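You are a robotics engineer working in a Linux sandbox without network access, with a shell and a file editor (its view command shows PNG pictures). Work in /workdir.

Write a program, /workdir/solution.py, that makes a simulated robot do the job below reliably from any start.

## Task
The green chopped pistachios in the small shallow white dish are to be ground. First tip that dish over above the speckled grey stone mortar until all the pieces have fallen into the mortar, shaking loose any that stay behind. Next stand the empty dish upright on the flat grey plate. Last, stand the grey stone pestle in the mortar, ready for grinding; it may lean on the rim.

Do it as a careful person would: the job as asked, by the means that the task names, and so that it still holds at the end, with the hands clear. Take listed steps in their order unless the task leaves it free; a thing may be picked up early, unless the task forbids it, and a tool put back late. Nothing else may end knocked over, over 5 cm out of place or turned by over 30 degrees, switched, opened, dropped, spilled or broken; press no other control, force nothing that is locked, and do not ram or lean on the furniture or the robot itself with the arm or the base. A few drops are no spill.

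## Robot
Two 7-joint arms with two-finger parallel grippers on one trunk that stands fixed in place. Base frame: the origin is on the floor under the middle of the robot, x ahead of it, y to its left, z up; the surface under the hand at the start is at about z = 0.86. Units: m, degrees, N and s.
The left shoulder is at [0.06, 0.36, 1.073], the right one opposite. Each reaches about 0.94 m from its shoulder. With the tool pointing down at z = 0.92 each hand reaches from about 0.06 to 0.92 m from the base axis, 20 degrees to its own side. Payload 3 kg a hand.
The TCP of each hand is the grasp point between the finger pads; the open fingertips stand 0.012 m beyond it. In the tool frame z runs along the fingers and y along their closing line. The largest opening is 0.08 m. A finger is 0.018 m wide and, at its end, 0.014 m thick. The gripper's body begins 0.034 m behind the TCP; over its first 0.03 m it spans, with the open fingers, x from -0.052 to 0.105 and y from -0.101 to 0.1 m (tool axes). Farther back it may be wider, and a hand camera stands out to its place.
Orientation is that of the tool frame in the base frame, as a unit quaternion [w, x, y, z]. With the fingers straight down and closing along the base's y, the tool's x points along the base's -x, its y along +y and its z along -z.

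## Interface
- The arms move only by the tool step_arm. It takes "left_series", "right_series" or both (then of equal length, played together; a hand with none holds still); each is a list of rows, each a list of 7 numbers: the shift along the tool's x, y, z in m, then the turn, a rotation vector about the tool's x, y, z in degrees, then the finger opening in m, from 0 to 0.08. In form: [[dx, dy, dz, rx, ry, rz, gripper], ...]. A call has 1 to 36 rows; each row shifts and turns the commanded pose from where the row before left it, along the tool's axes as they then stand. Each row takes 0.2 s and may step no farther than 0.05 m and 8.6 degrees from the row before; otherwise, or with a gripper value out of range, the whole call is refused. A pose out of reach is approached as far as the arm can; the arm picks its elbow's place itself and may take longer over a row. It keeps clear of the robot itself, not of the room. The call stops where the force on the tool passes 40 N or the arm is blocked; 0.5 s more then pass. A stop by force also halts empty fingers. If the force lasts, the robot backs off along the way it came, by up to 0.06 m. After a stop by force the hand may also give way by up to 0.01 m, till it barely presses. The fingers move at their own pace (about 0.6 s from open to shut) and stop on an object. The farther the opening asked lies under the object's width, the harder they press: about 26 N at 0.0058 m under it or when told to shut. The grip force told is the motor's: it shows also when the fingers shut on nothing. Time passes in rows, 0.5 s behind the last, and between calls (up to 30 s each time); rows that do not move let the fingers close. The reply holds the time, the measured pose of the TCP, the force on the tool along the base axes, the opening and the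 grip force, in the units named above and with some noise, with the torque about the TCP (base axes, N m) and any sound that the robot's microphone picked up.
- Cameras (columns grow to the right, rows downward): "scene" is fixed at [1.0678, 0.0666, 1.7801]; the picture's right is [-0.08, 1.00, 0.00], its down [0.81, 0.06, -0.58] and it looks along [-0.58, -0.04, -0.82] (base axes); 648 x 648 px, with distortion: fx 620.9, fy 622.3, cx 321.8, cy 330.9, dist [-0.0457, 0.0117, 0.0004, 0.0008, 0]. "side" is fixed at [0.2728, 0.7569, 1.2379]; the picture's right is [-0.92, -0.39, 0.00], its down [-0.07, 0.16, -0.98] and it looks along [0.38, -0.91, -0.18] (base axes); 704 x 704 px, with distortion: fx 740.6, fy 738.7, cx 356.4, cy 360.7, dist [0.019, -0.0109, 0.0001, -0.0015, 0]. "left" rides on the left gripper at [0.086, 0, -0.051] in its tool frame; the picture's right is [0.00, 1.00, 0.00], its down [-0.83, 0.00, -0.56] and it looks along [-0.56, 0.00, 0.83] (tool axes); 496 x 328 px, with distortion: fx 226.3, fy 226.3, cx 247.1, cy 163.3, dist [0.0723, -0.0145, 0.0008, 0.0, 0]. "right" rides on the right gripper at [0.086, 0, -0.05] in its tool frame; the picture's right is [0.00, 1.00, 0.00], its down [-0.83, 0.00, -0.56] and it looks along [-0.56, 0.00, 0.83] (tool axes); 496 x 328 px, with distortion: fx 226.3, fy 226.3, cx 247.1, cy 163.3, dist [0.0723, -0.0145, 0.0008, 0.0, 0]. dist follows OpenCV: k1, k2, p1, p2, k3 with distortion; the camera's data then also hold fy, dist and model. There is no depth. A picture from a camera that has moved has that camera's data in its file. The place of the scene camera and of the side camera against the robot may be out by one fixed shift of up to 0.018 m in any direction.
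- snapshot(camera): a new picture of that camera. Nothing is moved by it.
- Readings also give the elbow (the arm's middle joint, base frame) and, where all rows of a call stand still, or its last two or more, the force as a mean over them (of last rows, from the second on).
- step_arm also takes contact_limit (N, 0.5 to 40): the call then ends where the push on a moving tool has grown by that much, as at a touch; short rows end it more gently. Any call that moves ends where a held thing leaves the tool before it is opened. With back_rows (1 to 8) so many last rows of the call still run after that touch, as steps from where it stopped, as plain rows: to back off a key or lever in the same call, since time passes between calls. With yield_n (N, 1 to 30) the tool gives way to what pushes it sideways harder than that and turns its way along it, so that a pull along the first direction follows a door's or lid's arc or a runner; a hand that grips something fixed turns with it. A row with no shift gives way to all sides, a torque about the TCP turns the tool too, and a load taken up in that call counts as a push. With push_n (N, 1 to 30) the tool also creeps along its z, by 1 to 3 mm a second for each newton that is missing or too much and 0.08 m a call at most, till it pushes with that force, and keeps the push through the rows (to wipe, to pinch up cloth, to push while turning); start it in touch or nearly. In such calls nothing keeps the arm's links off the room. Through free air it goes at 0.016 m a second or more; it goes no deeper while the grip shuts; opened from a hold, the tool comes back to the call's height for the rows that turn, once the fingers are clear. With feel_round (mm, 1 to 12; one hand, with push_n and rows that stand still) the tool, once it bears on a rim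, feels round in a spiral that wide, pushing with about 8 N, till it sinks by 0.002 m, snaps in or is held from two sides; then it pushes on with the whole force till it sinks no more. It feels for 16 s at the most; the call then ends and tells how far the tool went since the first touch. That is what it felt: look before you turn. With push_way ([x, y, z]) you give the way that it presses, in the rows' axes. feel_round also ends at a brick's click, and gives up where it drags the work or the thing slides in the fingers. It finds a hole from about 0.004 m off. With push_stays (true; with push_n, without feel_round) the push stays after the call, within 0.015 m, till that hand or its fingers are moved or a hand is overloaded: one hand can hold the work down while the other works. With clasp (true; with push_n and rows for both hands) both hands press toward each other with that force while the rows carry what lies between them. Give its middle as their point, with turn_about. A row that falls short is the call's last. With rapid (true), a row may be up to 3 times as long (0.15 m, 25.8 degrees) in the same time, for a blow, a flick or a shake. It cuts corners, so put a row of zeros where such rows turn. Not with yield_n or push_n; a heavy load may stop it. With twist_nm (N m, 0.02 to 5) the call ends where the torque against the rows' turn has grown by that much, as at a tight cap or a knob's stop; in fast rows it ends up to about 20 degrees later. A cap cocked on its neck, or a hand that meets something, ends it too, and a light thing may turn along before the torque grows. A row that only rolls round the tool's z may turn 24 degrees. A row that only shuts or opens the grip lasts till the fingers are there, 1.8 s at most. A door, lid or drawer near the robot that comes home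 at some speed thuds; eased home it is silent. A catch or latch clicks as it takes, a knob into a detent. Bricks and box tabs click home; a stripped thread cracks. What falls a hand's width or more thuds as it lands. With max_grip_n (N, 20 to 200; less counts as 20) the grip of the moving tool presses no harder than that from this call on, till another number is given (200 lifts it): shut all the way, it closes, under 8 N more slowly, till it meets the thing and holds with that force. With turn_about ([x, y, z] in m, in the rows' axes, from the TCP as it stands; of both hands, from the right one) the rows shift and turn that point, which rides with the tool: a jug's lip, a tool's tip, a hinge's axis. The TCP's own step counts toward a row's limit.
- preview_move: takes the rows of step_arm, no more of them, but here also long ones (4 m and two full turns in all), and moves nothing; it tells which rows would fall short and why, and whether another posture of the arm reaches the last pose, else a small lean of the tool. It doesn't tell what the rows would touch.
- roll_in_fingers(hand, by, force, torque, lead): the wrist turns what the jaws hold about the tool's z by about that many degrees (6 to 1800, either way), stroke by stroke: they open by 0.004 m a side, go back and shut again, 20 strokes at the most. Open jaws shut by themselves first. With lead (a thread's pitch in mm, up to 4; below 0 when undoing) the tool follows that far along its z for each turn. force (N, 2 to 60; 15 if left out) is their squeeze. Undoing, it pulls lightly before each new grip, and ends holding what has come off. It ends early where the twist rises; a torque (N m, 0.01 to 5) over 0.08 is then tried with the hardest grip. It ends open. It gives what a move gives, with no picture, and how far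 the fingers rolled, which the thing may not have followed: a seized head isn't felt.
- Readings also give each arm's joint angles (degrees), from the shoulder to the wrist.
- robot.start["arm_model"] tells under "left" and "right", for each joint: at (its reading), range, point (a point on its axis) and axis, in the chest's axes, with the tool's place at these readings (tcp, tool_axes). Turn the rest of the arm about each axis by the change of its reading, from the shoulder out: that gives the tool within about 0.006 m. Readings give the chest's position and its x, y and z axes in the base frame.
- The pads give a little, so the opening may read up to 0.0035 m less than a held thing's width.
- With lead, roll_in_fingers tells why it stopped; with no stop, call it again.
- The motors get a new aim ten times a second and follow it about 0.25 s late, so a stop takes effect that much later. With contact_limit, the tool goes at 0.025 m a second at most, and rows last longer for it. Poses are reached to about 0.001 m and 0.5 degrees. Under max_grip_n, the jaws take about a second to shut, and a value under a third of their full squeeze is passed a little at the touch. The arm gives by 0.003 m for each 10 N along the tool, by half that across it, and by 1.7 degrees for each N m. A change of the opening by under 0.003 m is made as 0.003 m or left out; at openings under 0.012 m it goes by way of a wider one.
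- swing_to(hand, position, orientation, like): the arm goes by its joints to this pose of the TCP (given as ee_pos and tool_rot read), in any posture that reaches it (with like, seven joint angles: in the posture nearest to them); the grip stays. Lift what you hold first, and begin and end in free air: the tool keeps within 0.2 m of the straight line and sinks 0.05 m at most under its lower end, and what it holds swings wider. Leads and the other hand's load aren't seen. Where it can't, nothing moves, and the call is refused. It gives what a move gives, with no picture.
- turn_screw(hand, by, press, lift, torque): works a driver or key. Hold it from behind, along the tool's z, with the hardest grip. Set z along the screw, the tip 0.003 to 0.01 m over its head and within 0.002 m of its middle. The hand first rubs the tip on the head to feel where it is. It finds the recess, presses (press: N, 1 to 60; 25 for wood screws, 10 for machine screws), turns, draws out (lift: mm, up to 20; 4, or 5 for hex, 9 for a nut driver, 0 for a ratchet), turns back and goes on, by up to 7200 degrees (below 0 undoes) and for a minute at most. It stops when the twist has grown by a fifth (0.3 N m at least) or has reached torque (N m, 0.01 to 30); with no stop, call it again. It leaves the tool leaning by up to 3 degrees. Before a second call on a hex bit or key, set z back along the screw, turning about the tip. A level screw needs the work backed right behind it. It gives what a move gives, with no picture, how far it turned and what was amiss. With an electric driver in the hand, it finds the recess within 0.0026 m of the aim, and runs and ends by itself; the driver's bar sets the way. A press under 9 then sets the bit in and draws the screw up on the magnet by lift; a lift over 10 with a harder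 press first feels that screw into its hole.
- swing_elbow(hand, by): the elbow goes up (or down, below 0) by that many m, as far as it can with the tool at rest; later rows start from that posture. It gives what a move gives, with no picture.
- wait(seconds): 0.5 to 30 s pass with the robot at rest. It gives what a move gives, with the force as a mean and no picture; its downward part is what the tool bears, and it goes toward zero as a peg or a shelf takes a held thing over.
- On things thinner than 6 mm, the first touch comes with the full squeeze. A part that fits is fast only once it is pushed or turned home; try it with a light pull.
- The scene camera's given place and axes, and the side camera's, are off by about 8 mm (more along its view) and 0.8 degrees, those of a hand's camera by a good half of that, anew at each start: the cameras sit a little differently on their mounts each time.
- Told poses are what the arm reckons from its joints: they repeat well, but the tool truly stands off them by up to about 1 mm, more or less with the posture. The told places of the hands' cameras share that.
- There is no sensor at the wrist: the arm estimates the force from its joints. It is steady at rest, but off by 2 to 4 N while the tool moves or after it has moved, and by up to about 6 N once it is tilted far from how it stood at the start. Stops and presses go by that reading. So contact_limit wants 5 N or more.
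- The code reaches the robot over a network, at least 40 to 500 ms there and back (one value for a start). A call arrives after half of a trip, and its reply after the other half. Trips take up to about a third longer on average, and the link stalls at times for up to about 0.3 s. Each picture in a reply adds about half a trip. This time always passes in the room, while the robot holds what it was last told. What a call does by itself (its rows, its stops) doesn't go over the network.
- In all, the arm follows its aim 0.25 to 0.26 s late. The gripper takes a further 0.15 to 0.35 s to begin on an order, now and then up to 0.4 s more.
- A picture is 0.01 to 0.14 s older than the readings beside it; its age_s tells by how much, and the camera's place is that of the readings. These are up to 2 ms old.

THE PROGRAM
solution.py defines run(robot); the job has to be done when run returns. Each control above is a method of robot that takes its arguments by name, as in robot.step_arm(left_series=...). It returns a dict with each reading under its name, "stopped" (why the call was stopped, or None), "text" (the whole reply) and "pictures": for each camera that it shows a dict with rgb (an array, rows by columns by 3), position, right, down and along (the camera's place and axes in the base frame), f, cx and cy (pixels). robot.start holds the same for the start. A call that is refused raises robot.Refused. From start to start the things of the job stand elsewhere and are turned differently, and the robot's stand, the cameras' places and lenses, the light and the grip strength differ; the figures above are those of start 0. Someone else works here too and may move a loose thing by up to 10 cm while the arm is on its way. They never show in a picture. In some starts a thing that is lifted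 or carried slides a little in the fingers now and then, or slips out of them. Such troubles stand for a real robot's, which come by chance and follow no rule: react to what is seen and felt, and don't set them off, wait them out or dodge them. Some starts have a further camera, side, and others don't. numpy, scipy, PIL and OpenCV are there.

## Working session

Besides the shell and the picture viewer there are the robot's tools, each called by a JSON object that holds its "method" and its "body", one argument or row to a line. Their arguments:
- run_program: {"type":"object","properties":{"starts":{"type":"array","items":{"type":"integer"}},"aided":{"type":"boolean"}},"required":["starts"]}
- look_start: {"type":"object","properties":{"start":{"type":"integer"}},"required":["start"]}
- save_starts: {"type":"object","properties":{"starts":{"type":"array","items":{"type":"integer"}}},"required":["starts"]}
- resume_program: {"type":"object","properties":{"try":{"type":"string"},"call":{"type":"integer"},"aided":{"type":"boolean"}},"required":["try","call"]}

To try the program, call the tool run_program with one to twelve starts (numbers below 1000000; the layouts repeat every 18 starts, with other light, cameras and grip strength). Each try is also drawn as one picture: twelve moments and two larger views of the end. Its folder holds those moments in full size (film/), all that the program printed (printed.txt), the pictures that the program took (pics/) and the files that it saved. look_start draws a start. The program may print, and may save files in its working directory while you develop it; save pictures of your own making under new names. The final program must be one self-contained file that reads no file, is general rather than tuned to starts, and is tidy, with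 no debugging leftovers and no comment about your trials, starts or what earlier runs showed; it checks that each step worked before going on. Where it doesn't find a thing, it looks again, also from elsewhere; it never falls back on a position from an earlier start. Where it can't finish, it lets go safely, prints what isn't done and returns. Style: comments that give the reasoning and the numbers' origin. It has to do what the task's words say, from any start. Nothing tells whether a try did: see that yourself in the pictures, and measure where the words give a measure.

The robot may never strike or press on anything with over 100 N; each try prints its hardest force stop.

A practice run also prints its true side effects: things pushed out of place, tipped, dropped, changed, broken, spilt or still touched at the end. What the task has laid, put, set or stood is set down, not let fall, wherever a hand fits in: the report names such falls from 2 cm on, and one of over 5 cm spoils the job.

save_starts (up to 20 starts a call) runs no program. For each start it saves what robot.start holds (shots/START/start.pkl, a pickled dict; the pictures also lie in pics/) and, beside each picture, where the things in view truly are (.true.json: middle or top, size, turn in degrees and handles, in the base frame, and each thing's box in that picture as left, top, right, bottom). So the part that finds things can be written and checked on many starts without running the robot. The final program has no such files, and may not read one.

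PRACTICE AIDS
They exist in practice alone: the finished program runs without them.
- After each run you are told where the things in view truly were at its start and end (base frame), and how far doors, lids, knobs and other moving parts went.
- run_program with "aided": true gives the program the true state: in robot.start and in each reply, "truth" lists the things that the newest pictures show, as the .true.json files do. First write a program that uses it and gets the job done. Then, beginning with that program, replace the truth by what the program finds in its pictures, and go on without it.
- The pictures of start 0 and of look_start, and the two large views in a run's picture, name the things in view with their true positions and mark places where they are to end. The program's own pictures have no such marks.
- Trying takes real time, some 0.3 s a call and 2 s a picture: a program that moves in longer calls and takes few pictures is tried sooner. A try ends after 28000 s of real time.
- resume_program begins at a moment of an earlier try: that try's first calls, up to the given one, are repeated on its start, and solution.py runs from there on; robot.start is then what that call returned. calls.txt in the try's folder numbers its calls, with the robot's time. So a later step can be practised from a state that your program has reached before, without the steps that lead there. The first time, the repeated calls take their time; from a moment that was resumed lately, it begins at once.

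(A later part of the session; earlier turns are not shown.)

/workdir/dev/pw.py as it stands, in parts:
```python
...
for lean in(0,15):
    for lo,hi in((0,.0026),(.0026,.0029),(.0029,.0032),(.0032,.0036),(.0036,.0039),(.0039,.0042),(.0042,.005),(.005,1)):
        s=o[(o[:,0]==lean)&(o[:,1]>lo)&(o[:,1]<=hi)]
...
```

```bash
cd /workdir; sed -i 's/for lo,hi in((0,.0026)/for lo,hi in((0,.0012),(.0012,.0018),(.0018,.0022),(.0022,.0026)/' dev/pw.py; python3 dev/pw.py 060_start162; grep -E "^NIP|grip<pinch_up.*w=0.00|^pinch [0-9]" runs/060_start162/trace.txt | sed -E 's/.* (w=[^ ]+ G=[^ ]+).*/\1/; s/hoped.*//; s/pinch [0-9]+ at//; s/litter//' | tr '\n' ' ' | sed 's/NIP/\n/g'; grep -B3 "^pinch .*no longer" runs/060_start162/trace.txt | grep "find pes" | cut -c1-120; uptime; ps aux --sort=-%cpu | head -4 | cut -c1-150
```

```text
lean 0 w<=0.0012 n=2 G=0.9 z=0.8723 strip=32.0 gain=13.6 hits=2
lean 0 w<=0.0022 n=1 G=0.0 z=0.8722 strip=5.9 gain=6.5 hits=1
lean 0 w<=0.0029 n=1 G=0.0 z=0.8735 strip=10.4 gain=0.9 hits=1
lean 0 w<=0.0032 n=2 G=0.1 z=0.8724 strip=6.6 gain=4.2 hits=2
lean 0 w<=0.0042 n=1 G=0.0 z=0.8733 strip=11.4 gain=-1.7 hits=0
lean 0 w<=1 n=1 G=0.0 z=0.8720 strip=14.4 gain=4.4 hits=1
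lean 15 w<=0.0022 n=1 G=0.4 z=0.8741 strip=11.5 gain=2.2 hits=1

 0.0008  [0.695 0.05 ]  149.4 -> 146.2  
 0.0014  [0.705 0.05 ]  148.5 -> 138.1  
 0.002 w=0.0009 G=0.7  [0.695 0.07 ]  167.8 -> 135.5  
 0.0008  [0.715 0.075]  136.8 -> 133.4  
 0.0014  [0.735 0.075]  134.3 -> 122.3  
 0.002 w=0.0012 G=1.1  [0.74  0.065]  122.3 -> 114.3  
 0.0008  [0.675 0.06 ]  115.1 -> 102.0  
 0.0014  [0.72 0.06]  110.8 -> 108.5  
 0.002 w=0.004 G=0.0  [0.755 0.07 ]  111.2 -> 108.0  
 0.0008  [0.665 0.065]  108.0 -> 104.9  
 0.0014 
 0.0014  [0.755 0.1  ]  105.1 -> 117.7  
 0.002 w=0.0028 G=0.0  [0.76 0.09]  117.8 -> 107.5  
 0.0008  [0.765 0.1  ]  107.5 -> 104.1  
 0.0014  [0.765 0.1  ]  118.1 -> 109.9  
 0.002 
 0.002 w=0.0019 G=0.4  [0.675 0.065]  74.3 -> 97.2  
 0.0008  [0.66  0.075]  100.5 -> 95.8  
 0.0014  [0.685 0.14 ]  101.0 -> 93.2  
 0.002 w=0.0077 G=0.0  [0.73  0.065]  93.2 -> 85.5  
 0.0008  [0.735 0.055]  102.2 -> 91.9  
 0.0014  [0.715 0.15 ]  99.9 -> 89.9  
 0.002 w=0.0031 G=0.0  [0.72  0.155]  89.9 -> 87.9  
 0.0008  [0.735 0.055]  87.9 -> 76.7  
 0.0014  [0.71 0.14]  88.2 -> 78.0  
 0.002 w=0.0019 G=0.0  [0.71 0.13]  87.8 -> 70.1  
 0.0008  [0.735 0.055]  79.4 -> 75.6  
 0.0014  [0.68 0.06]  78.6 -> 65.9  
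 0.002 w=0.0031 G=0.1  [0.725 0.045]  74.8 -> 60.3      find pestle #44 right q=1.31 err=[-65.   63.5  -1.9] p=[0.722 0.225 0.88 ] cpu=0.3
    find pestle #63 left q=1.20 err=[ 0.9 -9.5 -1.9] p=[0.722 0.221 0.88 ] cpu=0.3
 23:24:59 up 17:20,  0 users,  load average: 0.08, 0.02, 0.01
USER       PID %CPU %MEM    VSZ   RSS TTY      STAT START   TIME COMMAND
root         1  0.4  0.3  67224 14748 ?        S<Ll 06:04   4:13 /process_api --firecracker-init --addr 0.0.0.0:2024 --max-ws-buffer-size 32768 --bloc
root     17224  0.2  0.0      0     0 ?        I    22:11   0:11 [kdamond.0]
```

```bash
cd /workdir; ls; wc -l src/*.py; cat build.sh; grep -n "PINCHES\|ROUNDS" src/*.py
```

```text
build.sh
crops.py
dev
pics
runs
shots
solution.py
src
start0
summ.py
  162 src/a_head.py
  424 src/b_vision.py
  213 src/c_arm.py
  165 src/d_paths.py
  778 src/e_job.py
 1742 total
#!/bin/bash
# build.sh final | log | truth
cd /workdir; cat src/*.py > solution.py
[ "$1" = log ] && sed "s/USE_TRUTH_FLAG/False/; s/DROP_FLAG/${DROP:-0}/g; s/SPILL_FLAG/${SPILL:-0}/g" dev/aid.py >> solution.py
[ "$1" = truth ] && sed "s/USE_TRUTH_FLAG/True/; s/DROP_FLAG/${DROP:-0}/g; s/SPILL_FLAG/${SPILL:-0}/g" dev/aid.py >> solution.py
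python3 -c "import ast;ast.parse(open('solution.py').read())"; wc -l solution.py
src/d_paths.py:110:FAR_PINCHES = combine(spin(UP, [30, -30, 60, -60, 90, -90]), BY_RIM.grips[[0, 3]], back(0.003), spin(Y, [30, -30, 40, -40]))
src/d_paths.py:113:FROM_AFAR = {'dish': BY_NEAR_SIDE._replace(grips=np.concatenate([BY_NEAR_SIDE.grips, FAR_PINCHES])),
src/e_job.py:339:ROUNDS = 50                                     # steps in all, repeated ones included
src/e_job.py:348:PINCHES = 150                                   # each takes up to five pieces, a row as wide as a finger
src/e_job.py:622:        while self.pinches < PINCHES and np.sum(self.litter * self.hope) > STRAYS / 2:
src/e_job.py:691:        if np.sum(self.litter * self.hope) > STRAYS and self.pinches < PINCHES and not self.pestle_raised:
src/e_job.py:737:        for _ in range(ROUNDS):
```

```bash
cd /workdir; cat src/e_job.py | head -420
```

```text
# ---------------------------------------------------------------- the table, and getting about over it

CELL = 0.005
CELLS = on_table(places(CELL)).reshape(*[len(np.arange(low, high, CELL)) for low, high in AREA], 3)
LOW_CLUTTER, TALL_CLUTTER = 0.05, 0.125         # heights taken for small things, and for those over 0.14 m wide
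CLOSE_LOOK = 0.36                               # from farther off, a camera's error of aim can shift a fit by over 0.005
SEARCH_SPOTS = on_table(lattice((0.57, 0.82), (0.3, 0.1, -0.1, -0.3)))      # a look covers 0.13 m to each side
PASSAGE = TABLE + 0.13                          # what travels stays above this: over the mortar and tall clutter


def disc(radius):
    return cv2.getStructuringElement(cv2.MORPH_ELLIPSE, (2 * round(radius / CELL) + 1,) * 2)


def distances(mask):
    """For each cell, how far off the nearest marked one is."""
    return ndimage.distance_transform_edt(~mask) * CELL if mask.any() else np.ones(mask.shape)


def cell_values(grid, points):
    return ndimage.map_coordinates(grid, np.moveaxis(points[..., :2] - CELLS[0, 0, :2], -1, 0) / CELL, order=1, mode='nearest')


def middle(name, place):
    return place[:3, 3] + place[:3, 0] * (PESTLE_MIDDLE if name == 'pestle' else 0)


def moved(name, before, after):
    return apart(*[carried(place, COLUMNS[name][:, :3]) for place in (before, after)]).max()


def blocked(tools, target, centres, radii):
    """For cameras on tools at these poses: the share of a target's surroundings that is out of view or behind balls."""
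    eyes = carried(tools, CAMERA[None])
    rays = target + heading(np.arange(0.0, 360, 45)) * 0.07 + UP * 0.04 - eyes
    sight = tools[:, None, :3, :3] @ SIGHT
    offsets = centres.reshape(-1, 3) - eyes[:, :, None]
    along = (dot(offsets, rays[:, :, None]) / dot(rays, rays)[:, :, None]).clip(0, 1)
    behind = norm(offsets - along * rays[:, :, None], axis=-1).reshape(len(tools), -1, len(centres), len(radii)) < radii
    astray = (angle_between(rays, sight) > 24) | (norm(rays, axis=-1) > 0.58)
    return (behind.any(-1) | astray[..., None]).mean((1, 2))


class Workplace:
    """What is known of the things and the arms, how it is kept up to date, and how the arms get about."""

    def __init__(self, robot):
        self.robot = robot
        self.arms = [Arm(robot, 'left'), Arm(robot, 'right')]
        self.at = {}                            # pose of each thing, as last seen standing
        self.doubted = set()                    # things that have to be looked for before the next step
        self.missed_at = {name: [] for name in RESTING}     # places at which a look did not show the thing
        self.stopped_at = []                    # tool poses at which a hand met something unforeseen
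        self.holder = self.hold = None          # the arm that holds a thing, and its Hold
        self.as_taken = self.in_hand = None     # that thing's pose in the tool frame, at first and now
        self.tipped = self.pestle_raised = self.bulb_felt = False
        self.low_clutter = self.tall_clutter = np.ones(CELLS.shape[:2])      # for each cell: how far off clutter is,
        self.inland = np.zeros(CELLS.shape[:2])                              # how far the table's edge,
        self.litter = np.zeros(CELLS.shape[:2])                              # and how many pieces lie in it

    @property
    def held(self):
        return self.hold.name if self.hold else None

    def slipped(self):
        return self.hold is not None and self.holder.width < self.hold.widths[0] / 2

    def other(self, arm):
        return self.arms[arm is self.arms[0]]

    def offset(self, name, other):
        """Level distance between two things."""
        return apart(self.at[name][:3, 3], self.at[other][:3, 3]) if name in self.at and other in self.at else np.inf

    def view(self, arm, picture=None):
        """A hand camera's picture, with the robot's own parts left out."""
        picture = picture or self.robot.snapshot(camera=arm.side)['pictures'][arm.side]
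        view = View(picture, arm.pose[:3, :3] @ arm.camera_shift)
        view.hide_balls(*self.other(arm).body())
        view.hide_balls(*[part[:FINGERS] for part in arm.body()])
        # While the dish is missing, what is in it would be taken for a spill.
        if 'dish' not in self.doubted:
            self.count_litter(view, [carried(arm.pose, GAP), *self.bodies(self.at.keys() & COLUMNS.keys())])
        return view

    def count_litter(self, view, bodies):
        """Count the pieces on the bare table nearby, wherever the line of sight passes the clutter and these bodies."""
        rays = (view.eye - CELLS) * LOW_CLUTTER / (view.eye[2] - TABLE)
        clear = np.min([cell_values(self.low_clutter, CELLS + share * rays) for share in np.linspace(0, 1, 4)], 0) > 0.015
        near = clear & (norm(CELLS - view.eye, axis=-1) < CLOSE_LOOK) & (self.inland > 0.01)
        if near.any():
            seen, crumbs = view.without(bodies, 1).sample(CELLS[near], view.crumbs)
            self.litter[near] = np.where(seen, crumbs * (CELL / PIECE) ** 2, self.litter[near])

    def bodies(self, names):
        return [hull(name, self.holder.pose @ self.in_hand if name == self.held else self.at[name]) for name in names]

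    def views(self):
        return [self.view(arm) for arm in self.arms]

    def survey(self):
        """Set the hand cameras right, find the four things and map the rest of the table."""
        views = []
        for arm in self.arms:
            picture = self.robot.start['pictures'].get(arm.side) or self.robot.snapshot(camera=arm.side)['pictures'][arm.side]
            arm.camera_shift = camera_shift(View(picture), arm.pose, arm.width)
            views.append(self.view(arm, picture))
        for name in RESTING:
            place, score = max((self.find(name, view, None) for view in views), key=lambda fit: fit[1])
            if score < 1:
                self.doubted.add(name)
            if score > 0.3:                     # a fair fit is the place to begin the search
                self.at[name] = place
        self.map_table(views + [view for name in sorted(self.doubted) for view in self.locate(name)])

    def find(self, name, view, near):
        """The best fit of a thing in a view, and its score, which is 1 or more for a sure one."""
        place, score = self.fit(name, view, near)
        # What lies 0.08 m beyond the hands' reach is something else that looks like it.
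        return place, score * (self.reach(middle(name, place)) < 0.94 + 0.08)

    def fit(self, name, view, near):
        # Stone would be taken for stone and the filled mortar for the dish, and the dish may stand on the plate.
        others = {'pestle': ['mortar'], 'dish': ['mortar'] * self.tipped, 'plate': ['mortar', 'dish'], 'mortar': []}[name]
        bodies = self.bodies(self.at.keys() & {*others, self.held})
        if name == 'pestle' and self.pestle_raised:
            place, score = find_pestle_in_mortar(view, self.at['mortar'])
            if score >= 1:
                return place, score
            # A shaft that sticks out of the mortar would pass for a pestle on the table behind it.
            bodies.append(carried(combine(self.at['mortar'], YAWS, leaning(np.array([10, 30, 50]))), X[None] * 0.14)[:, 0])
        view = view.without(bodies, 0.85 if near is None or name == 'dish' else 0.55)
        if name == 'dish':
            on_plate = 'plate' in self.at and near is not None and apart(near, self.at['plate'][:3, 3]) < PLATE_R
            place, score = find_dish(view, near, not self.tipped, PLATE_FLOOR * on_plate)
            # Once it is empty, only the map tells it from the white bowls that stood there all along.
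            return place, score * (not self.tipped or on_plate or cell_values(self.low_clutter, place[None, :3, 3])[0] > 0)
        if name == 'pestle':
            # A good fit scores about 1; touch tells the two ends apart more surely than sight does.
            return find_pestle(view, near, self.at.get(name, np.zeros((4, 4))), 0.2 if self.bulb_felt else 0.025, self.pestle_raised)
        return (find_mortar if name == 'mortar' else find_plate)(view, near)

    def note(self, name, place):
        """Keep a thing's place; gives whether it is a new one.  There, its own specks may have been counted as pieces."""
        new = name not in self.at or moved(name, self.at[name], place) > 0.02
        self.at[name] = place
        if new:
            self.litter[np.min([apart(CELLS, point) for point in hull(name, place)], 0) < 0.05] = 0
        return new

    def sight(self, name, views, near):
        """Search these views for a thing round a place, the nearest view first, and note its place if it shows."""
        # A pestle may roll far, and nothing else on the table looks like it.
        for where in [near, None] if name == 'pestle' else [near]:
            for view in sorted(views, key=lambda view: norm(view.eye - near)):
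                place, score = self.find(name, view, where)
                if score >= 1:
                    self.note(name, place)
                    self.doubted.discard(name)
                    return True
        return False

    def locate(self, name):
        """Look for a thing from here, from several sides of its last place, and all over the table; gives the views."""
        last = [middle(name, self.at[name])] if name in self.at else []
        if last and self.sight(name, views := self.views(), last[0]):
            return views
        tried = [arm.aim[:3, 3] for arm in self.arms]
        for spot in last * 3 + list(SEARCH_SPOTS):
            paths = shift(on_table(spot)) @ lookouts([0.33, 0.40], [10, 25, 40])
            # Seen along its shaft, a pestle shows little.
            end_on = (paths[:, 0, :3, :3] @ SIGHT @ self.at[name][:3, 0]) ** 2 if name == 'pestle' and last else 0
            options = []
            for arm in self.arms:
                if arm is not self.holder:
                    centres, radii = self.other(arm).body()
                    costs = self.rate(arm, paths, OPEN) + 5 * blocked(paths[:, 0], spot, centres[None], radii)
                    costs += 4 * np.exp(-cdist(paths[:, 0, :3, 3], tried) / 0.08).sum(1) + 4 * end_on
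                    options += zip(costs, itertools.repeat(arm), paths)
            with contextlib.suppress(OutOfReach):
                arm = self.set_out(options)[1]
                tried.append(arm.aim[:3, 3])
                if self.sight(name, views := [self.view(arm)], spot):
                    return views
        raise Failure(f'the {name} cannot be found')

    def check(self, name, view):
        """Look whether a thing is still in its place, right before a move that depends on that."""
        before = self.at[name]
        place, score = self.find(name, view, middle(name, before))
        if score >= 1:
            if self.note(name, place):
                raise Trouble(f'the {name} is no longer where it was')
            return
        # A half hidden thing fits less well; but by chance the best fit would hardly land on the old place.
        half_hidden = score > 0.1 and moved(name, before, place) < 0.012
        # A thing that was twice found unmoved after it did not show is merely hidden from here.
        hidden = sum(moved(name, before, place) < 0.015 for place in self.missed_at[name]) >= 2
        if not (half_hidden or hidden):
            self.missed_at[name].append(before)
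            self.doubted.add(name)
            raise Trouble(f'the {name} does not show where it was')

    def check_spot(self, spot, view):
        """Look that nothing has been moved to where the hand is to come down.  Half seen, a thing fits up to 0.03 m off."""
        for name in RESTING:
            before = middle(name, self.at[name])
            if apart(before, spot) < 0.25:
                place, score = self.find(name, view, before)
                if score >= 1 and apart(middle(name, place), before) > 0.03:
                    self.doubted.add(name)
                    raise Trouble(f'the {name} is no longer where it was')

    def check_grip(self):
        """Feel that the thing is still held, and see how a dish now sits in the fingers; gives the view."""
        arm = self.holder
        if self.slipped():
            raise Trouble(f'the {self.held} has slipped out')
        view = self.view(arm)
        if self.held == 'dish':
            self.in_hand = fit_held_dish(view, arm.pose, self.as_taken)
        return view

    def map_table(self, views):
        """Mark as clutter what no view shows as bare table, and measure the bare room round the mortar."""
        bare = np.zeros(CELLS.shape[:2], bool)
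        busy = bare.copy()
        for view in views:
            seen, plain = view.sample(CELLS, view.plain)
            # Specks and veins go first; closing then fills the outlines of white bowls.
            rough = cv2.morphologyEx((seen & (plain < 0.5)).astype(np.uint8), cv2.MORPH_OPEN, np.ones((2, 2)))
            rough = cv2.morphologyEx(rough, cv2.MORPH_CLOSE, disc(0.015)) > 0
            bare |= seen & ~rough
            for name, place in self.at.items():
                view.hide(hull(name, place))
            busy |= rough & view.sample(CELLS)[0]
        clutter = cv2.morphologyEx((busy & ~bare).astype(np.uint8), cv2.MORPH_OPEN, disc(0.01))      # drops the table's edges
        self.low_clutter = distances(clutter > 0)
        self.tall_clutter = distances(cv2.morphologyEx(cv2.morphologyEx(clutter, cv2.MORPH_CLOSE, disc(0.04)), cv2.MORPH_OPEN, disc(0.07)) > 0)
        # The table top is taken to be the hull of the bare patch that the mortar stands in.
        patches = ndimage.label(distances(~bare) > 0.012)[0]
        counts = np.bincount(patches[apart(CELLS, self.at['mortar'][:3, 3]) < 0.15], minlength=2)
        top = np.zeros(bare.shape, np.uint8)
        if patches.any():
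            cv2.fillConvexPoly(top, cv2.convexHull(cv2.findNonZero((patches == counts[1:].argmax() + 1).astype(np.uint8))), 1)
        self.inland = distances(top == 0) - distances(top > 0)

    def obstacles(self, gone=None):
        """(name, top, radius) of the columns of the things that stand on the table."""
        for name in sorted((self.at.keys() & COLUMNS.keys()) - {gone, self.held}):
            for x, y, z, radius in COLUMNS[name]:
                yield name, (self.at[name] @ [x, y, 0, 1])[:3] + UP * z, radius

    def room(self, points, gone=None):
        """How much bare table there is round these points."""
        return np.min([cell_values(np.minimum(self.low_clutter, self.inland), points)]
                      + [apart(points, top) - radius for _, top, radius in self.obstacles(gone)], 0)

    def room_round(self, name, places):
        """The least bare room round a thing at each of these places."""
        return np.min(self.room(carried(places, COLUMNS[name][:, :3]), name) - COLUMNS[name][:, 3], -1)

    def reach(self, points, choice=np.min):
        """How far these points are from the nearer shoulder, or from the farther one."""
        return choice([apart(points, arm.shoulder) for arm in self.arms], 0)

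    def rate(self, arm, paths, opening, target=None, gone=None, joints=None, avoid=None):
        """A cost for each tool path, infinite if it is out of reach or hits something.

        The fingers may come near the target and the plate under a dish; the thing that is gone (or held) is not in the way.
        """
        postures, costs = arm.postures(paths, joints)
        centres, radii = arm.balls(postures, opening)
        height = centres[..., 2]
        gaps = height - TABLE - radii
        gaps[..., :FINGERS] = np.inf
        for name, top, radius in self.obstacles(gone):
            gap = np.hypot((apart(centres, top) - radius).clip(0), (height - top[2]).clip(0)) - radii
            first = FINGERS if name == target or (name, target) == ('plate', 'dish') else 0
            gaps[..., first:] = np.minimum(gaps, gap)[..., first:]
        gaps = gaps.min(1)
        costs += np.where(gaps.min(1) < 0.002, np.inf, np.exp(-gaps.clip(0) / 0.012).sum(1))
        # The clutter's heights are only assumed, so it makes a path dear but not impossible.
        for grid, top, weight in ((self.low_clutter, LOW_CLUTTER, 1.0), (self.tall_clutter, TALL_CLUTTER, 0.2)):
            gaps = np.hypot(cell_values(grid, centres), (height - TABLE - top).clip(0)) - radii
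            costs += weight * np.exp(-gaps.min(1).clip(-0.015) / 0.012).sum(1)
        for place in self.stopped_at:
            costs += 5 * (np.abs(paths - place) < [0.1, 0.1, 0.1, 0.02]).all((2, 3)).any(1)      # within 6 degrees and 0.02 m
        if avoid is not None:
            gaps = np.array([(cdist(path.reshape(-1, 3), avoid[0]) - avoid[1] - np.tile(radii, len(path))[:, None]).min() for path in centres])
            costs += np.where(gaps < 0.025, np.inf, 2 * np.exp(-gaps.clip(0) / 0.04))
        return costs

    def travel_height(self, arm):
        """How high the TCP has to be for whatever hangs from the hand to pass over everything."""
        below = arm.aim[2, 3] - hull(self.held, arm.aim @ self.in_hand)[:, 2].min() if arm is self.holder else 0.03
        return max([PASSAGE] + [top[2] + 0.04 for _, top, _ in self.obstacles()]) + below

    def way_to(self, arm, path, avoid=None):
        """The best way to a path's first pose; None if there is none.  Turning late takes longer, so it is a last resort."""
        ways = arm.ways_to(path[0], self.travel_height(arm))
        costs = arm.postures(np.concatenate([ways[:, 1:], [path] * len(ways)], 1), arm.joints)[1] + [0, 0, 10, 10]
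        if avoid is not None:
            costs += self.rate(arm, ways[:, 1:], arm.opening, joints=arm.joints, avoid=avoid)
        return ways[costs.argmin()] if np.isfinite(costs.min()) else None

    def stand_by(self, arm, busy, way, path, well_aside):
        """Bring the idle arm out of the busy one's way and path; if asked to, so far that later paths are free too."""
        centres, radii = busy.balls(busy.postures(np.concatenate([way, path])[None], busy.joints)[0][0], busy.opening)
        spots = np.array([arm.aim, arm.rest, arm.aside])
        if arm is self.holder:
            spots[:, :3, :3] = arm.aim[:3, :3]  # it must not tilt what it holds
        costs = self.rate(arm, spots[:, None], arm.opening, avoid=(centres.reshape(-1, 3), np.tile(radii, len(centres))))
        costs += 2 * norm((spots - arm.aim)[:, :3, 3], axis=1) + [0, 0.5, 0.5 - 10 * well_aside]
        for index in np.argsort(costs)[:np.isfinite(costs).sum()]:
            if index == 0:
                return True
            own_way = self.way_to(arm, spots[index:index + 1], busy.body())
            if own_way is not None and arm.reaches(own_way):
                arm.go([*own_way, spots[index]], BRISK)
                return True
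        return False

    def set_out(self, options, well_aside=False):
        """Go to the start of the cheapest (cost, arm, tool path, ...) that the robot can follow, and give that option."""
        for option in sorted((option for option in options if np.isfinite(option[0])), key=lambda option: option[0])[:10]:
            arm, path = option[1:3]
            way = self.way_to(arm, path)
            if way is not None and self.stand_by(self.other(arm), arm, way, path, well_aside) and arm.reaches(np.concatenate([way, path])):
                arm.go([*way, path[0]], BRISK)
                return option
        raise OutOfReach('there is no way for the hand to its next place')


# ---------------------------------------------------------------- the job

ROUNDS = 50                                     # steps in all, repeated ones included
POURS = 3                                       # what sticks through so many is left in the dish
SHAKES = (0.02, 0.035, 0.045)                   # ever longer strokes
EDGE_ROOM = 0.08                                # so far a fallen thing may bounce and roll
SLIDE_GAIN = 3                                  # a slide has to be worth as much as 0.03 m more room to the edge
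NO_REACH = 20                                   # and so a place out of reach is as bad as one 0.2 m nearer to it
TURNING = 0.006                                 # cost of a degree by which a loaded hand turns on its way
TRICKLING = (0.008, 3.5)                        # a pace at which the pieces trickle over the lip and do not bounce out
STRAYS = 8                                      # so few pieces on the table are no spill
PINCHES = 150                                   # each takes up to five pieces, a row as wide as a finger
SWEEP = 0.07                                    # the fingers gather from a strip so long
NIP = 0.002                                     # the opening that holds pieces; the jaws stop up to 0.002 m short of it
ONE_PIECE = 1.5                                 # square mm of green; a piece is 3 mm or more across


class Job(Workplace):

    def __init__(self, robot):
        super().__init__(robot)
        self.pours = self.regrips = self.slides = self.pinches = 0
        self.empty = self.gathering = self.inspected = False
        self.hope = np.ones(CELLS.shape[:2])    # of getting a piece up from each cell; it sinks with each vain try
        self.fallen = set()                     # things that slipped out and have not been set down since
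        self.in_vain = []                       # (arm, name) for each time that an arm got nowhere with a thing
        self.way_up = None                      # the tool path by which the held thing was taken

    def tools(self, goal, paths, in_hand=None):
        """The tool poses that take the held thing along paths to a goal."""
        return self.at[goal] @ paths @ inv(self.in_hand if in_hand is None else in_hand)

    def outlook(self, arm, name, grip, goal, paths):
        """Cost of the best path on to a goal, if the thing is taken with this grip."""
        return np.min(self.rate(arm, self.tools(goal, paths, inv(grip)), 0.01, goal, gone=name) + makeshift(paths))

    def take(self, hold, outlook, **details):
        """Pick a thing up with the arm and grip that suit both its place and the outlook on what comes next."""
        name, ideal = hold.name, hold.grips[0]
        paths = np.array([hold.paths(grip, **details) for grip in hold.grips])
        options = []
        for arm in self.arms:
            rated = self.rate(arm, self.at[name] @ np.concatenate(paths), hold.opening, name).reshape(paths.shape[:2])
            for grip, choices, costs in zip(hold.grips, paths, rated):
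                if np.isfinite(costs.min()):
                    askew = angle_between(grip[:3, 2], ideal[:3, 2]) + np.degrees(np.arccos(min(abs(grip[:3, 1] @ ideal[:3, 1]), 1)))
                    # The camera sees most of a pestle from its thin end.
                    costs = costs + outlook(arm, grip) + 0.03 * askew + 0.5 * (name == 'pestle' and grip[0, 0] < 0)
                    costs += 5 * self.in_vain.count((arm, name))
                    options += [(cost, arm, self.at[name] @ path, grip, path) for cost, path in zip(costs, choices)]
        # Every second in the fingers is a chance to slip, so the idle arm makes way beforehand.
        _, arm, _, grip, path = self.set_out(options, well_aside=True)
        arm.grip(hold.opening)
        for pace in (STEADY, GENTLE):
            self.check(name, self.view(arm))
            arm.go(self.at[name] @ path[1], pace)
        self.doubted.add(name)
        path = self.at[name] @ path
        if arm.move(path[2], GENTLE, contact_limit=TOUCH + 2) and norm((arm.pose - path[2])[:3, 3]) > 0.003:
            self.stopped_at.append(arm.pose)
            raise Trouble(f'the hand was stopped on its way to the {name}')
        arm.grip(0.0, max_grip_n=hold.squeeze)
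        if hold is BY_RIM:
            path = self.better_pinch(arm, path)
        self.bulb_felt = hold is BY_THIN_END and arm.width > hold.widths[1]
        if self.bulb_felt:
            self.at[name] = self.at[name] @ inv(RESTING[name]) @ spin(UP, 180) @ RESTING[name]
        if not hold.widths[0] < arm.width < hold.widths[1]:
            raise Trouble(f'the grip on the {name} reads {arm.width:.4f} m')
        self.doubted.discard(name)
        self.holder, self.hold, self.way_up = arm, hold, path
        self.as_taken = self.in_hand = inv(hold.settled(grip))
        self.pestle_raised |= hold is BY_THIN_END
        arm.go(path[3:], GENTLE)

    def better_pinch(self, arm, path):
        """Pinch again higher if a fingertip is wedged in the bend, or half a flat on; gives the path so changed."""
        dish = self.at['dish']
        for low, high, choices in ((BY_RIM.widths[1], 0.012, lambda: [path @ back(0.002)]),
                                   (BY_RIM.widths[0], ASTRIDE, lambda: (dish @ spin(UP, [FLAT / 2, -FLAT / 2]) @ inv(dish))[:, None] @ path)):
            if low < arm.width < high:
                paths = np.array(choices())
                costs = self.rate(arm, paths[:, 2:], BY_RIM.opening, 'dish', joints=arm.joints)
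                if np.isfinite(costs.min()):
```

```bash
cd /workdir; sed -n 420,780p src/e_job.py
```

```text
                if np.isfinite(costs.min()):
                    path = paths[costs.argmin()]
                    arm.grip(BY_RIM.opening)
                    arm.go(path[2], GENTLE)
                    arm.grip(0.0)
        return path

    def check_pinch(self):
        """A dish is not safe to pour from once it has rolled onto a flat, or slid by nearly half of the pads' 0.012 m."""
        slide = (carried(self.in_hand, -DISH_R * X[None]) - carried(self.as_taken, -DISH_R * X[None]))[0, 2]
        if self.regrips < 4 and (slide > 0.005 or self.holder.width < ON_FLAT):
            self.regrips += 1
            raise BadGrip('the dish has shifted in the fingers')

    def check_swing(self):
        """See how the raised pestle sits in the fingers, while it shows against the table and not against the mortar."""
        arm = self.holder
        self.in_hand = fit_held_pestle(self.check_grip().without([hull('mortar', self.at['mortar'])], 0.5), arm.pose, self.as_taken)
        if angle_between(self.in_hand[:3, 0], self.as_taken[:3, 0]) > 30:
            raise BadGrip('the pestle has not swung upright')

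    def carry(self, goal, paths):
        """Bring the held thing to the start of the best of these paths, and give that path."""
        tools = self.tools(goal, paths)
        costs = self.rate(self.holder, tools, self.holder.width, goal) + makeshift(paths)
        costs += TURNING * norm(rotation_vector(tools[:, 0] @ inv(self.holder.aim)), axis=1)
        return self.set_out(zip(costs, itertools.repeat(self.holder), tools, paths))[3]

    def lower(self, goal, place, leeway):
        """Down till the held thing is felt to stand, or has gone by the leeway beyond where it should."""
        target = self.tools(goal, place)
        self.holder.move(shift(unit((target - self.holder.aim)[:3, 3]) * leeway) @ target, FEELING, contact_limit=TOUCH)
        if self.slipped():
            raise Trouble(f'the {self.held} has slipped out')
        above = (self.holder.pose - target)[2, 3]
        if above > leeway + 0.011:
            self.doubted |= {goal} & COLUMNS.keys()
            raise Trouble(f'the {self.held} touched something {above:.3f} m too high')

    def release(self):
        arm, hold = self.holder, self.hold
        self.at[hold.name] = arm.pose @ self.in_hand
        self.doubted.add(hold.name)
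        self.fallen.discard(hold.name)
        self.holder = self.hold = None
        arm.grip(hold.opening)
        arm.move(arm.aim @ back(0.05), (0.01, 3))
        arm.go(arm.raised(arm.aim, max(self.travel_height(arm), arm.aim[2, 3] + 0.03)), STEADY)
        return arm

    def let_go(self, for_reach):
        """Put back what has only just been lifted.  Else the dish goes to a bare spot: near, or within both arms' reach."""
        arm = self.holder
        if self.held == 'dish' and (for_reach or not np.allclose(arm.aim, self.way_up[-1], atol=0.02)):
            way = apart(CELLS, (arm.aim @ self.in_hand)[:3, 3])
            reach = self.reach(CELLS, np.max).clip(0.72)
            worth = 5 * (self.room(CELLS).clip(max=0.10) - blur(self.litter, 0.04 / CELL)) - (reach + 0.2 * way if for_reach else way)
            self.at['spot'] = shift(CELLS.reshape(-1, 3)[worth.argmax()])
            self.lower('spot', self.carry('spot', settings()[:, 1:])[-1], 0.003)
            self.release()
        elif self.held:
            # Till the thing is down, the hand makes up for how it has shifted in the fingers.
            way_down = self.way_up[:1:-1].copy()
            way_down[:3] = way_down[:3] @ self.as_taken @ inv(self.in_hand)
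            self.set_out([(0, arm, way_down)])
            arm.move(way_down, GENTLE, contact_limit=2 * TOUCH)
            self.in_hand = inv(arm.pose) @ self.at[self.held]
            self.release()

    def edge_risks(self, points):
        """For each row of points on which a thing may fall: a cost of 1 for every 0.01 m too near the table's edge."""
        return 100 * (EDGE_ROOM - cell_values(self.inland, points).min(1, keepdims=True)).clip(0)

    def spill_risks(self, places):
        """For the dish, lifted at these places by each side: the cost of the table's edge, and of a spill out of reach.

        Should the pinch give and catch again, pieces fly over the far lip and land 0.06 to 0.12 m from the middle.
        Upright fingers reach the table to 0.79 m from a shoulder, leaning ones to 0.85 m.
        """
        spots = carried(places[:, None] @ YAWS[:, 0], np.concatenate([way * heading(np.arange(-30.0, 31, 15)) for way in (0.065, 0.09, 0.115)]))
        lost = np.maximum(ramp(self.reach(spots), 0.79, 0.85), ramp(self.room(spots, 'dish'), 0.035, 0.005)).mean(-1)
        return 10 * lost + self.edge_risks(carried(places, DISH_R * heading(np.arange(0.0, 360, 30))))

    def fall_risks(self, places):
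        """For the pestle, raised at these places: the cost of the table's edge, and of too little room.

        Should it slip, it topples in the plane of its swing, with its middle up to 0.09 m behind or 0.14 m ahead of
        the bulb's place, and may then bounce and roll.
        """
        return self.edge_risks(carried(places, np.outer([-0.09, 0.14], X))) + 2 * np.exp(-self.room_round('pestle', places)[:, None] / 0.03)

    def taking_costs(self, hold, places, limit=np.inf):
        """How ill these places suit the taking of a thing.  Reach is not worked out where the risk alone is over the limit."""
        risks = self.spill_risks(places) if hold is BY_RIM else self.fall_risks(places)
        costs = risks.min(1)
        paths = np.concatenate([hold.paths(grip) for grip in hold.grips])
        for index in np.flatnonzero(costs < limit):
            rated = np.array([self.rate(arm, places[index] @ paths, hold.opening, gone=hold.name) for arm in self.arms])
            costs[index] = np.min(risks[index] + rated.reshape(-1, risks.shape[1]).clip(max=NO_REACH))
        return costs

    def slide(self, hold, next_hold, gain):
        """Draw a thing over bare table to a place from which taking it costs less by at least the gain."""
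        name, start = hold.name, self.at[hold.name]
        if self.offset(name, 'plate') < PLATE_R:
            raise OutOfReach(f'the {name} would drag the plate along')
        ways = start @ np.array([between(LEVEL, slide @ LEVEL, [0.25, 0.5, 0.75, 1]) for slide in hold.slides]) @ inv(LEVEL)
        slides = hold.slides[self.room_round(name, ways).min(1) >= min(self.room_round(name, start) - 0.002, 0.015)]
        limit = self.taking_costs(next_hold, start[None])[0] - gain
        costs = self.taking_costs(next_hold, start @ slides, limit)
        # Held by the bulb, the pestle trails its thin end on the table, so it can only be pulled.
        pulling = np.where((angle_between(slides[:, :3, 3], -X) < 35) & (np.abs(twist(slides)) < 1), 1, np.inf)
        order = np.argsort(costs)[:np.sum(costs < limit)]
        for first in range(0, len(order), 20):
            some = order[first:first + 20]
            with contextlib.suppress(OutOfReach):
                self.take(hold, lambda arm, grip: costs[some] + (pulling[some] if name == 'pestle' and grip[0, 3] < PESTLE_BALANCE / 2 else 0),
                          slides=slides[some])
                self.slides += 1
                return self.release()
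        raise OutOfReach(f'the {name} cannot be brought to a better place')

    def fetch(self, hold, outlook, slides):
        """Take a thing, or else draw it to where that is safer (so many times at most), or is possible at all."""
        if self.slides < slides:
            with contextlib.suppress(OutOfReach):
                return self.slide(NEARBY[hold.name], hold, SLIDE_GAIN)
        for _ in range(2):
            with contextlib.suppress(OutOfReach):
                self.take(hold, outlook)
                self.slides = 0
                return
            self.retire()                       # the arms may merely be in each other's way
        if self.slides > slides + 3:
            raise Failure(f'no hand can take the {hold.name} to its place')
        self.slide(FROM_AFAR[hold.name], hold, -np.inf)

    def fetch_full_dish(self):
        self.fetch(BY_RIM, lambda arm, grip: self.spill_risks(self.at['dish'][None])[0] + self.outlook(arm, 'dish', grip, 'mortar', pourings())
                   + min(self.outlook(arm, 'dish', grip, 'plate', platings()), 5), 2)

    def pour(self):
        arm = self.holder
        self.check_grip()
        self.check_pinch()
        path = self.carry('mortar', pourings())
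        self.check('mortar', self.check_grip())
        self.check_pinch()
        self.tipped = True
        arm.go(self.tools('mortar', path), [STEADY] * FALLING + [TRICKLING] * (len(path) - FALLING))
        self.pours += 1
        for stroke in (*SHAKES, None):
            self.empty = green_area(self.check_grip(), arm.pose @ self.in_hand) < ONE_PIECE
            if self.empty or not stroke:
                break
            # Straight up and down, so that what comes loose falls into the mortar.
            arm.play(shift(np.outer([stroke, 0] * 4, UP)) @ self.tools('mortar', path[-1]))
        # The dish is righted the rest of the way as it is carried off.
        arm.go(self.tools('mortar', path[:FALLING - 2:-1]), BRISK)

    def ways_into_dish(self, arm):
        paths = shift(self.at['dish'][:3, 3]) @ YAWS @ np.array(reaching(DOWN))
        return paths, self.rate(arm, paths, BY_RIM.opening, 'dish')

    def pinch_up(self, spot):
        """Take what lies between the open fingers round a spot; gives the arm that did."""
        paths = shift(spot) @ pickings()
        swept = carried(paths[:, -1], lattice([-0.005, 0, 0.005], np.arange(-0.03, 0.031, CELL), [0]))
        costs = 0.1 * angle_between(paths[:, -1, :3, 2], -UP) - 0.3 * cell_values(self.litter, swept).sum(1)
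        _, arm, path = self.set_out(option for arm in self.arms for option in zip(
            costs + self.rate(arm, paths, SWEEP) + self.ways_into_dish(arm)[1].min(), itertools.repeat(arm), paths))
        arm.grip(SWEEP)
        for place in path[1:]:
            self.check_spot(spot, self.view(arm))
            if arm.move(place, STEADY, contact_limit=2 * TOUCH):
                break
        # A fingertip may have come down on a piece.  Shut all the way, the jaws would squirt the pieces out.
        if norm((arm.pose - path[2])[:3, 3]) < 2 * PIECE:
            arm.grip(NIP)
        if arm.width > 4 * PIECE:
            self.doubted |= RESTING.keys()
            raise Trouble('the fingers have met more than pieces')
        arm.go([path[2] @ back(0.01), path[0]], [FEELING, STEADY])
        self.view(arm)
        return arm

    def refill(self, arm):
        """The fingers open inside the dish, so that the pieces do not bounce out."""
        paths, costs = self.ways_into_dish(arm)
        costs += TURNING * norm(rotation_vector(paths[:, 0] @ inv(arm.aim)), axis=1)
        path = self.set_out(zip(costs, itertools.repeat(arm), paths))[2]
        self.check('dish', self.view(arm))
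        arm.go(pose(path[-1, :3, :3], self.at['dish'][:3, 3]), STEADY)
        arm.grip(BY_RIM.opening)
        arm.go(path[0], STEADY)
        self.empty, self.pours = False, 0

    def gather(self):
        """Spilt pieces go back into the dish, the thickest patch first, to be poured in their turn."""
        if self.held:
            return self.let_go(for_reach=True)
        self.gathering = True
        while self.pinches < PINCHES and np.sum(self.litter * self.hope) > STRAYS / 2:
            spot = CELLS.reshape(-1, 3)[blur(self.litter * self.hope, 1.5).argmax()]
            near, around = apart(CELLS, spot) < 0.012, apart(CELLS, spot) < SWEEP
            before = self.litter[around].sum()
            self.hope[near] /= 2
            try:
                arm = self.pinch_up(spot)
            except OutOfReach:
                self.hope[near] = 0
                continue
            self.pinches += 1
            if self.litter[around].sum() < before - 1:
                self.hope[near] *= 2
            self.refill(arm)
        self.gathering = False

    def fetch_empty_dish(self):
        self.fetch(BY_RIM, lambda arm, grip: min(self.outlook(arm, 'dish', grip, 'plate', platings()), 50), 0)

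    def stand_dish(self):
        path = self.carry('plate', platings())
        self.check('plate', self.check_grip())
        self.holder.go(self.tools('plate', path[1]), STEADY)
        self.lower('plate', path[2], 0.003)
        view = self.view(self.release())
        self.doubted.add('plate')
        # From above, the whole inside shows.
        self.check('dish', view)
        self.doubted.discard('dish')
        self.empty = green_area(view, self.at['dish']) < ONE_PIECE

    def fetch_pestle(self):
        if self.at['pestle'][2, 0] > 0.5:
            return self.take(BY_TOP, lambda arm, grip: self.outlook(arm, 'pestle', grip, 'mortar', standings()))
        self.fetch(BY_THIN_END, lambda arm, grip: self.outlook(arm, 'pestle', swung(grip), 'mortar', standings()), 3)
        if self.held:
            self.check_swing()
            self.holder.grip(0.0, max_grip_n=FULL_SQUEEZE)

    def stand_pestle(self):
        arm = self.holder
        path = self.carry('mortar', standings())
        self.check('mortar', self.check_grip())
        arm.go(self.tools('mortar', path[:2]), [STEADY, GENTLE], contact_limit=TOUCH)
        self.check('mortar', self.check_grip())
        arm.go(self.tools('mortar', path[1:3]), GENTLE)
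        # Pieces under the bulb, and how far the pestle has slid in the fingers, are hard to see: so much leeway.
        self.lower('mortar', path[3], 0.010)
        self.release()

    def inspect(self):
        """With the hands clear, look at everything once more, and so from another side."""
        self.retire()
        self.doubted |= RESTING.keys()
        self.inspected = True

    def dish_on_plate(self):
        """The plate's flat floor is 0.055 m in radius.  A dish that has merely fallen onto it has not been stood there."""
        return self.held != 'dish' and self.offset('dish', 'plate') < 0.045 and 'dish' not in self.fallen

    def pestle_stands(self):
        return self.held != 'pestle' and self.offset('pestle', 'mortar') < MORTAR_BORE and self.at['pestle'][2, 0] > 0.5

    def next_step(self):
        if self.gathering:
            return self.gather
        if not self.empty and self.pours < POURS:
            return self.pour if self.held else self.fetch_full_dish
        # Once the pestle may be in the mortar, nothing more can be poured.
        if np.sum(self.litter * self.hope) > STRAYS and self.pinches < PINCHES and not self.pestle_raised:
            return self.gather
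        if not self.dish_on_plate():
            return self.stand_dish if self.held else self.fetch_empty_dish
        if not self.pestle_stands():
            return self.stand_pestle if self.held else self.fetch_pestle
        return self.inspect

    def recover(self, trouble):
        """Back out of a step that went wrong."""
        if self.holder and not isinstance(trouble, BadGrip):
            self.holder.grip(0.0)               # right after a slip, the fingers are still closing
        if self.slipped():
            self.at[self.held] = self.holder.pose @ self.in_hand
            self.doubted.add(self.held)
            self.fallen.add(self.held)
            self.holder = self.hold = None
        if self.hold and self.hold.slides is not None:
            self.release()
        for arm in self.arms:
            if arm is not self.holder and arm.aim[2, 3] < PASSAGE:
                arm.grip(min(max(arm.opening, arm.width + 0.015), OPEN))
                arm.move(arm.aim @ back(PASSAGE + 0.03 - arm.aim[2, 3]), STEADY)
        if isinstance(trouble, OutOfReach):
            self.in_vain.append((self.holder, self.held))
        if isinstance(trouble, BadGrip):
            self.let_go(isinstance(trouble, OutOfReach))
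        elif arm := self.holder:
            if self.held == 'dish':
                dish = arm.aim @ self.in_hand
                arm.move(pose(turn(UP, twist(dish)), dish[:3, 3] + UP * 0.01) @ inv(self.in_hand), STEADY)
            arm.move(arm.raised(arm.aim, self.travel_height(arm)), STEADY)
        if isinstance(trouble, OutOfReach):
            self.retire()

    def retire(self):
        """Empty hands go back to where they began; where they hinder each other, they first draw apart."""
        for arm in self.arms * 2:
            if arm is not self.holder:
                arm.swing_home()
                if not arm.at_home() and arm.aim[2, 3] > self.travel_height(arm):
                    arm.move(shift(0.1 * unit((arm.aim - self.other(arm).aim)[:3, 3] * [1, 1, 0])) @ arm.aim, STEADY)

    def work(self):
        self.survey()
        last = None
        for _ in range(ROUNDS):
            try:
                if last:
                    self.recover(last)
                last = None
                for name in sorted(self.doubted):
                    self.locate(name)
                step = self.next_step()
                if step == self.inspect and self.inspected:
                    return
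                self.inspected = False
                step()
            except Trouble as trouble:
                print(f'Trying again: {trouble}.')
                last = trouble
        raise Failure('too many steps went wrong')

    def abandon(self):
        """Put down what is held: in a good place if that can be done, else on whatever is under it."""
        try:
            self.recover(BadGrip())
        except Trouble:
            if self.holder:
                self.holder.move(shift(UP * (TABLE + 0.02 - self.holder.aim[2, 3])) @ self.holder.aim, GENTLE, contact_limit=TOUCH)
                with contextlib.suppress(Trouble):
                    self.release()


def run(robot):
    job = Job(robot)
    try:
        job.work()
    except (Failure, Trouble) as failure:
        print(f'Giving up: {failure}.')
        job.abandon()
    job.retire()
    undone = [words for done, words in ((job.empty, 'the dish is not empty'),
                                        (job.litter.sum() <= STRAYS, 'some pistachios lie on the table'),
                                        (job.dish_on_plate() and 'dish' not in job.doubted, 'the dish is not on the plate'),
                                        (job.pestle_stands() and 'pestle' not in job.doubted, 'the pestle does not stand in the mortar'))
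              if not done]
    print(f'Not done: {"; ".join(undone)}.' if undone else 'The job is done.')
```

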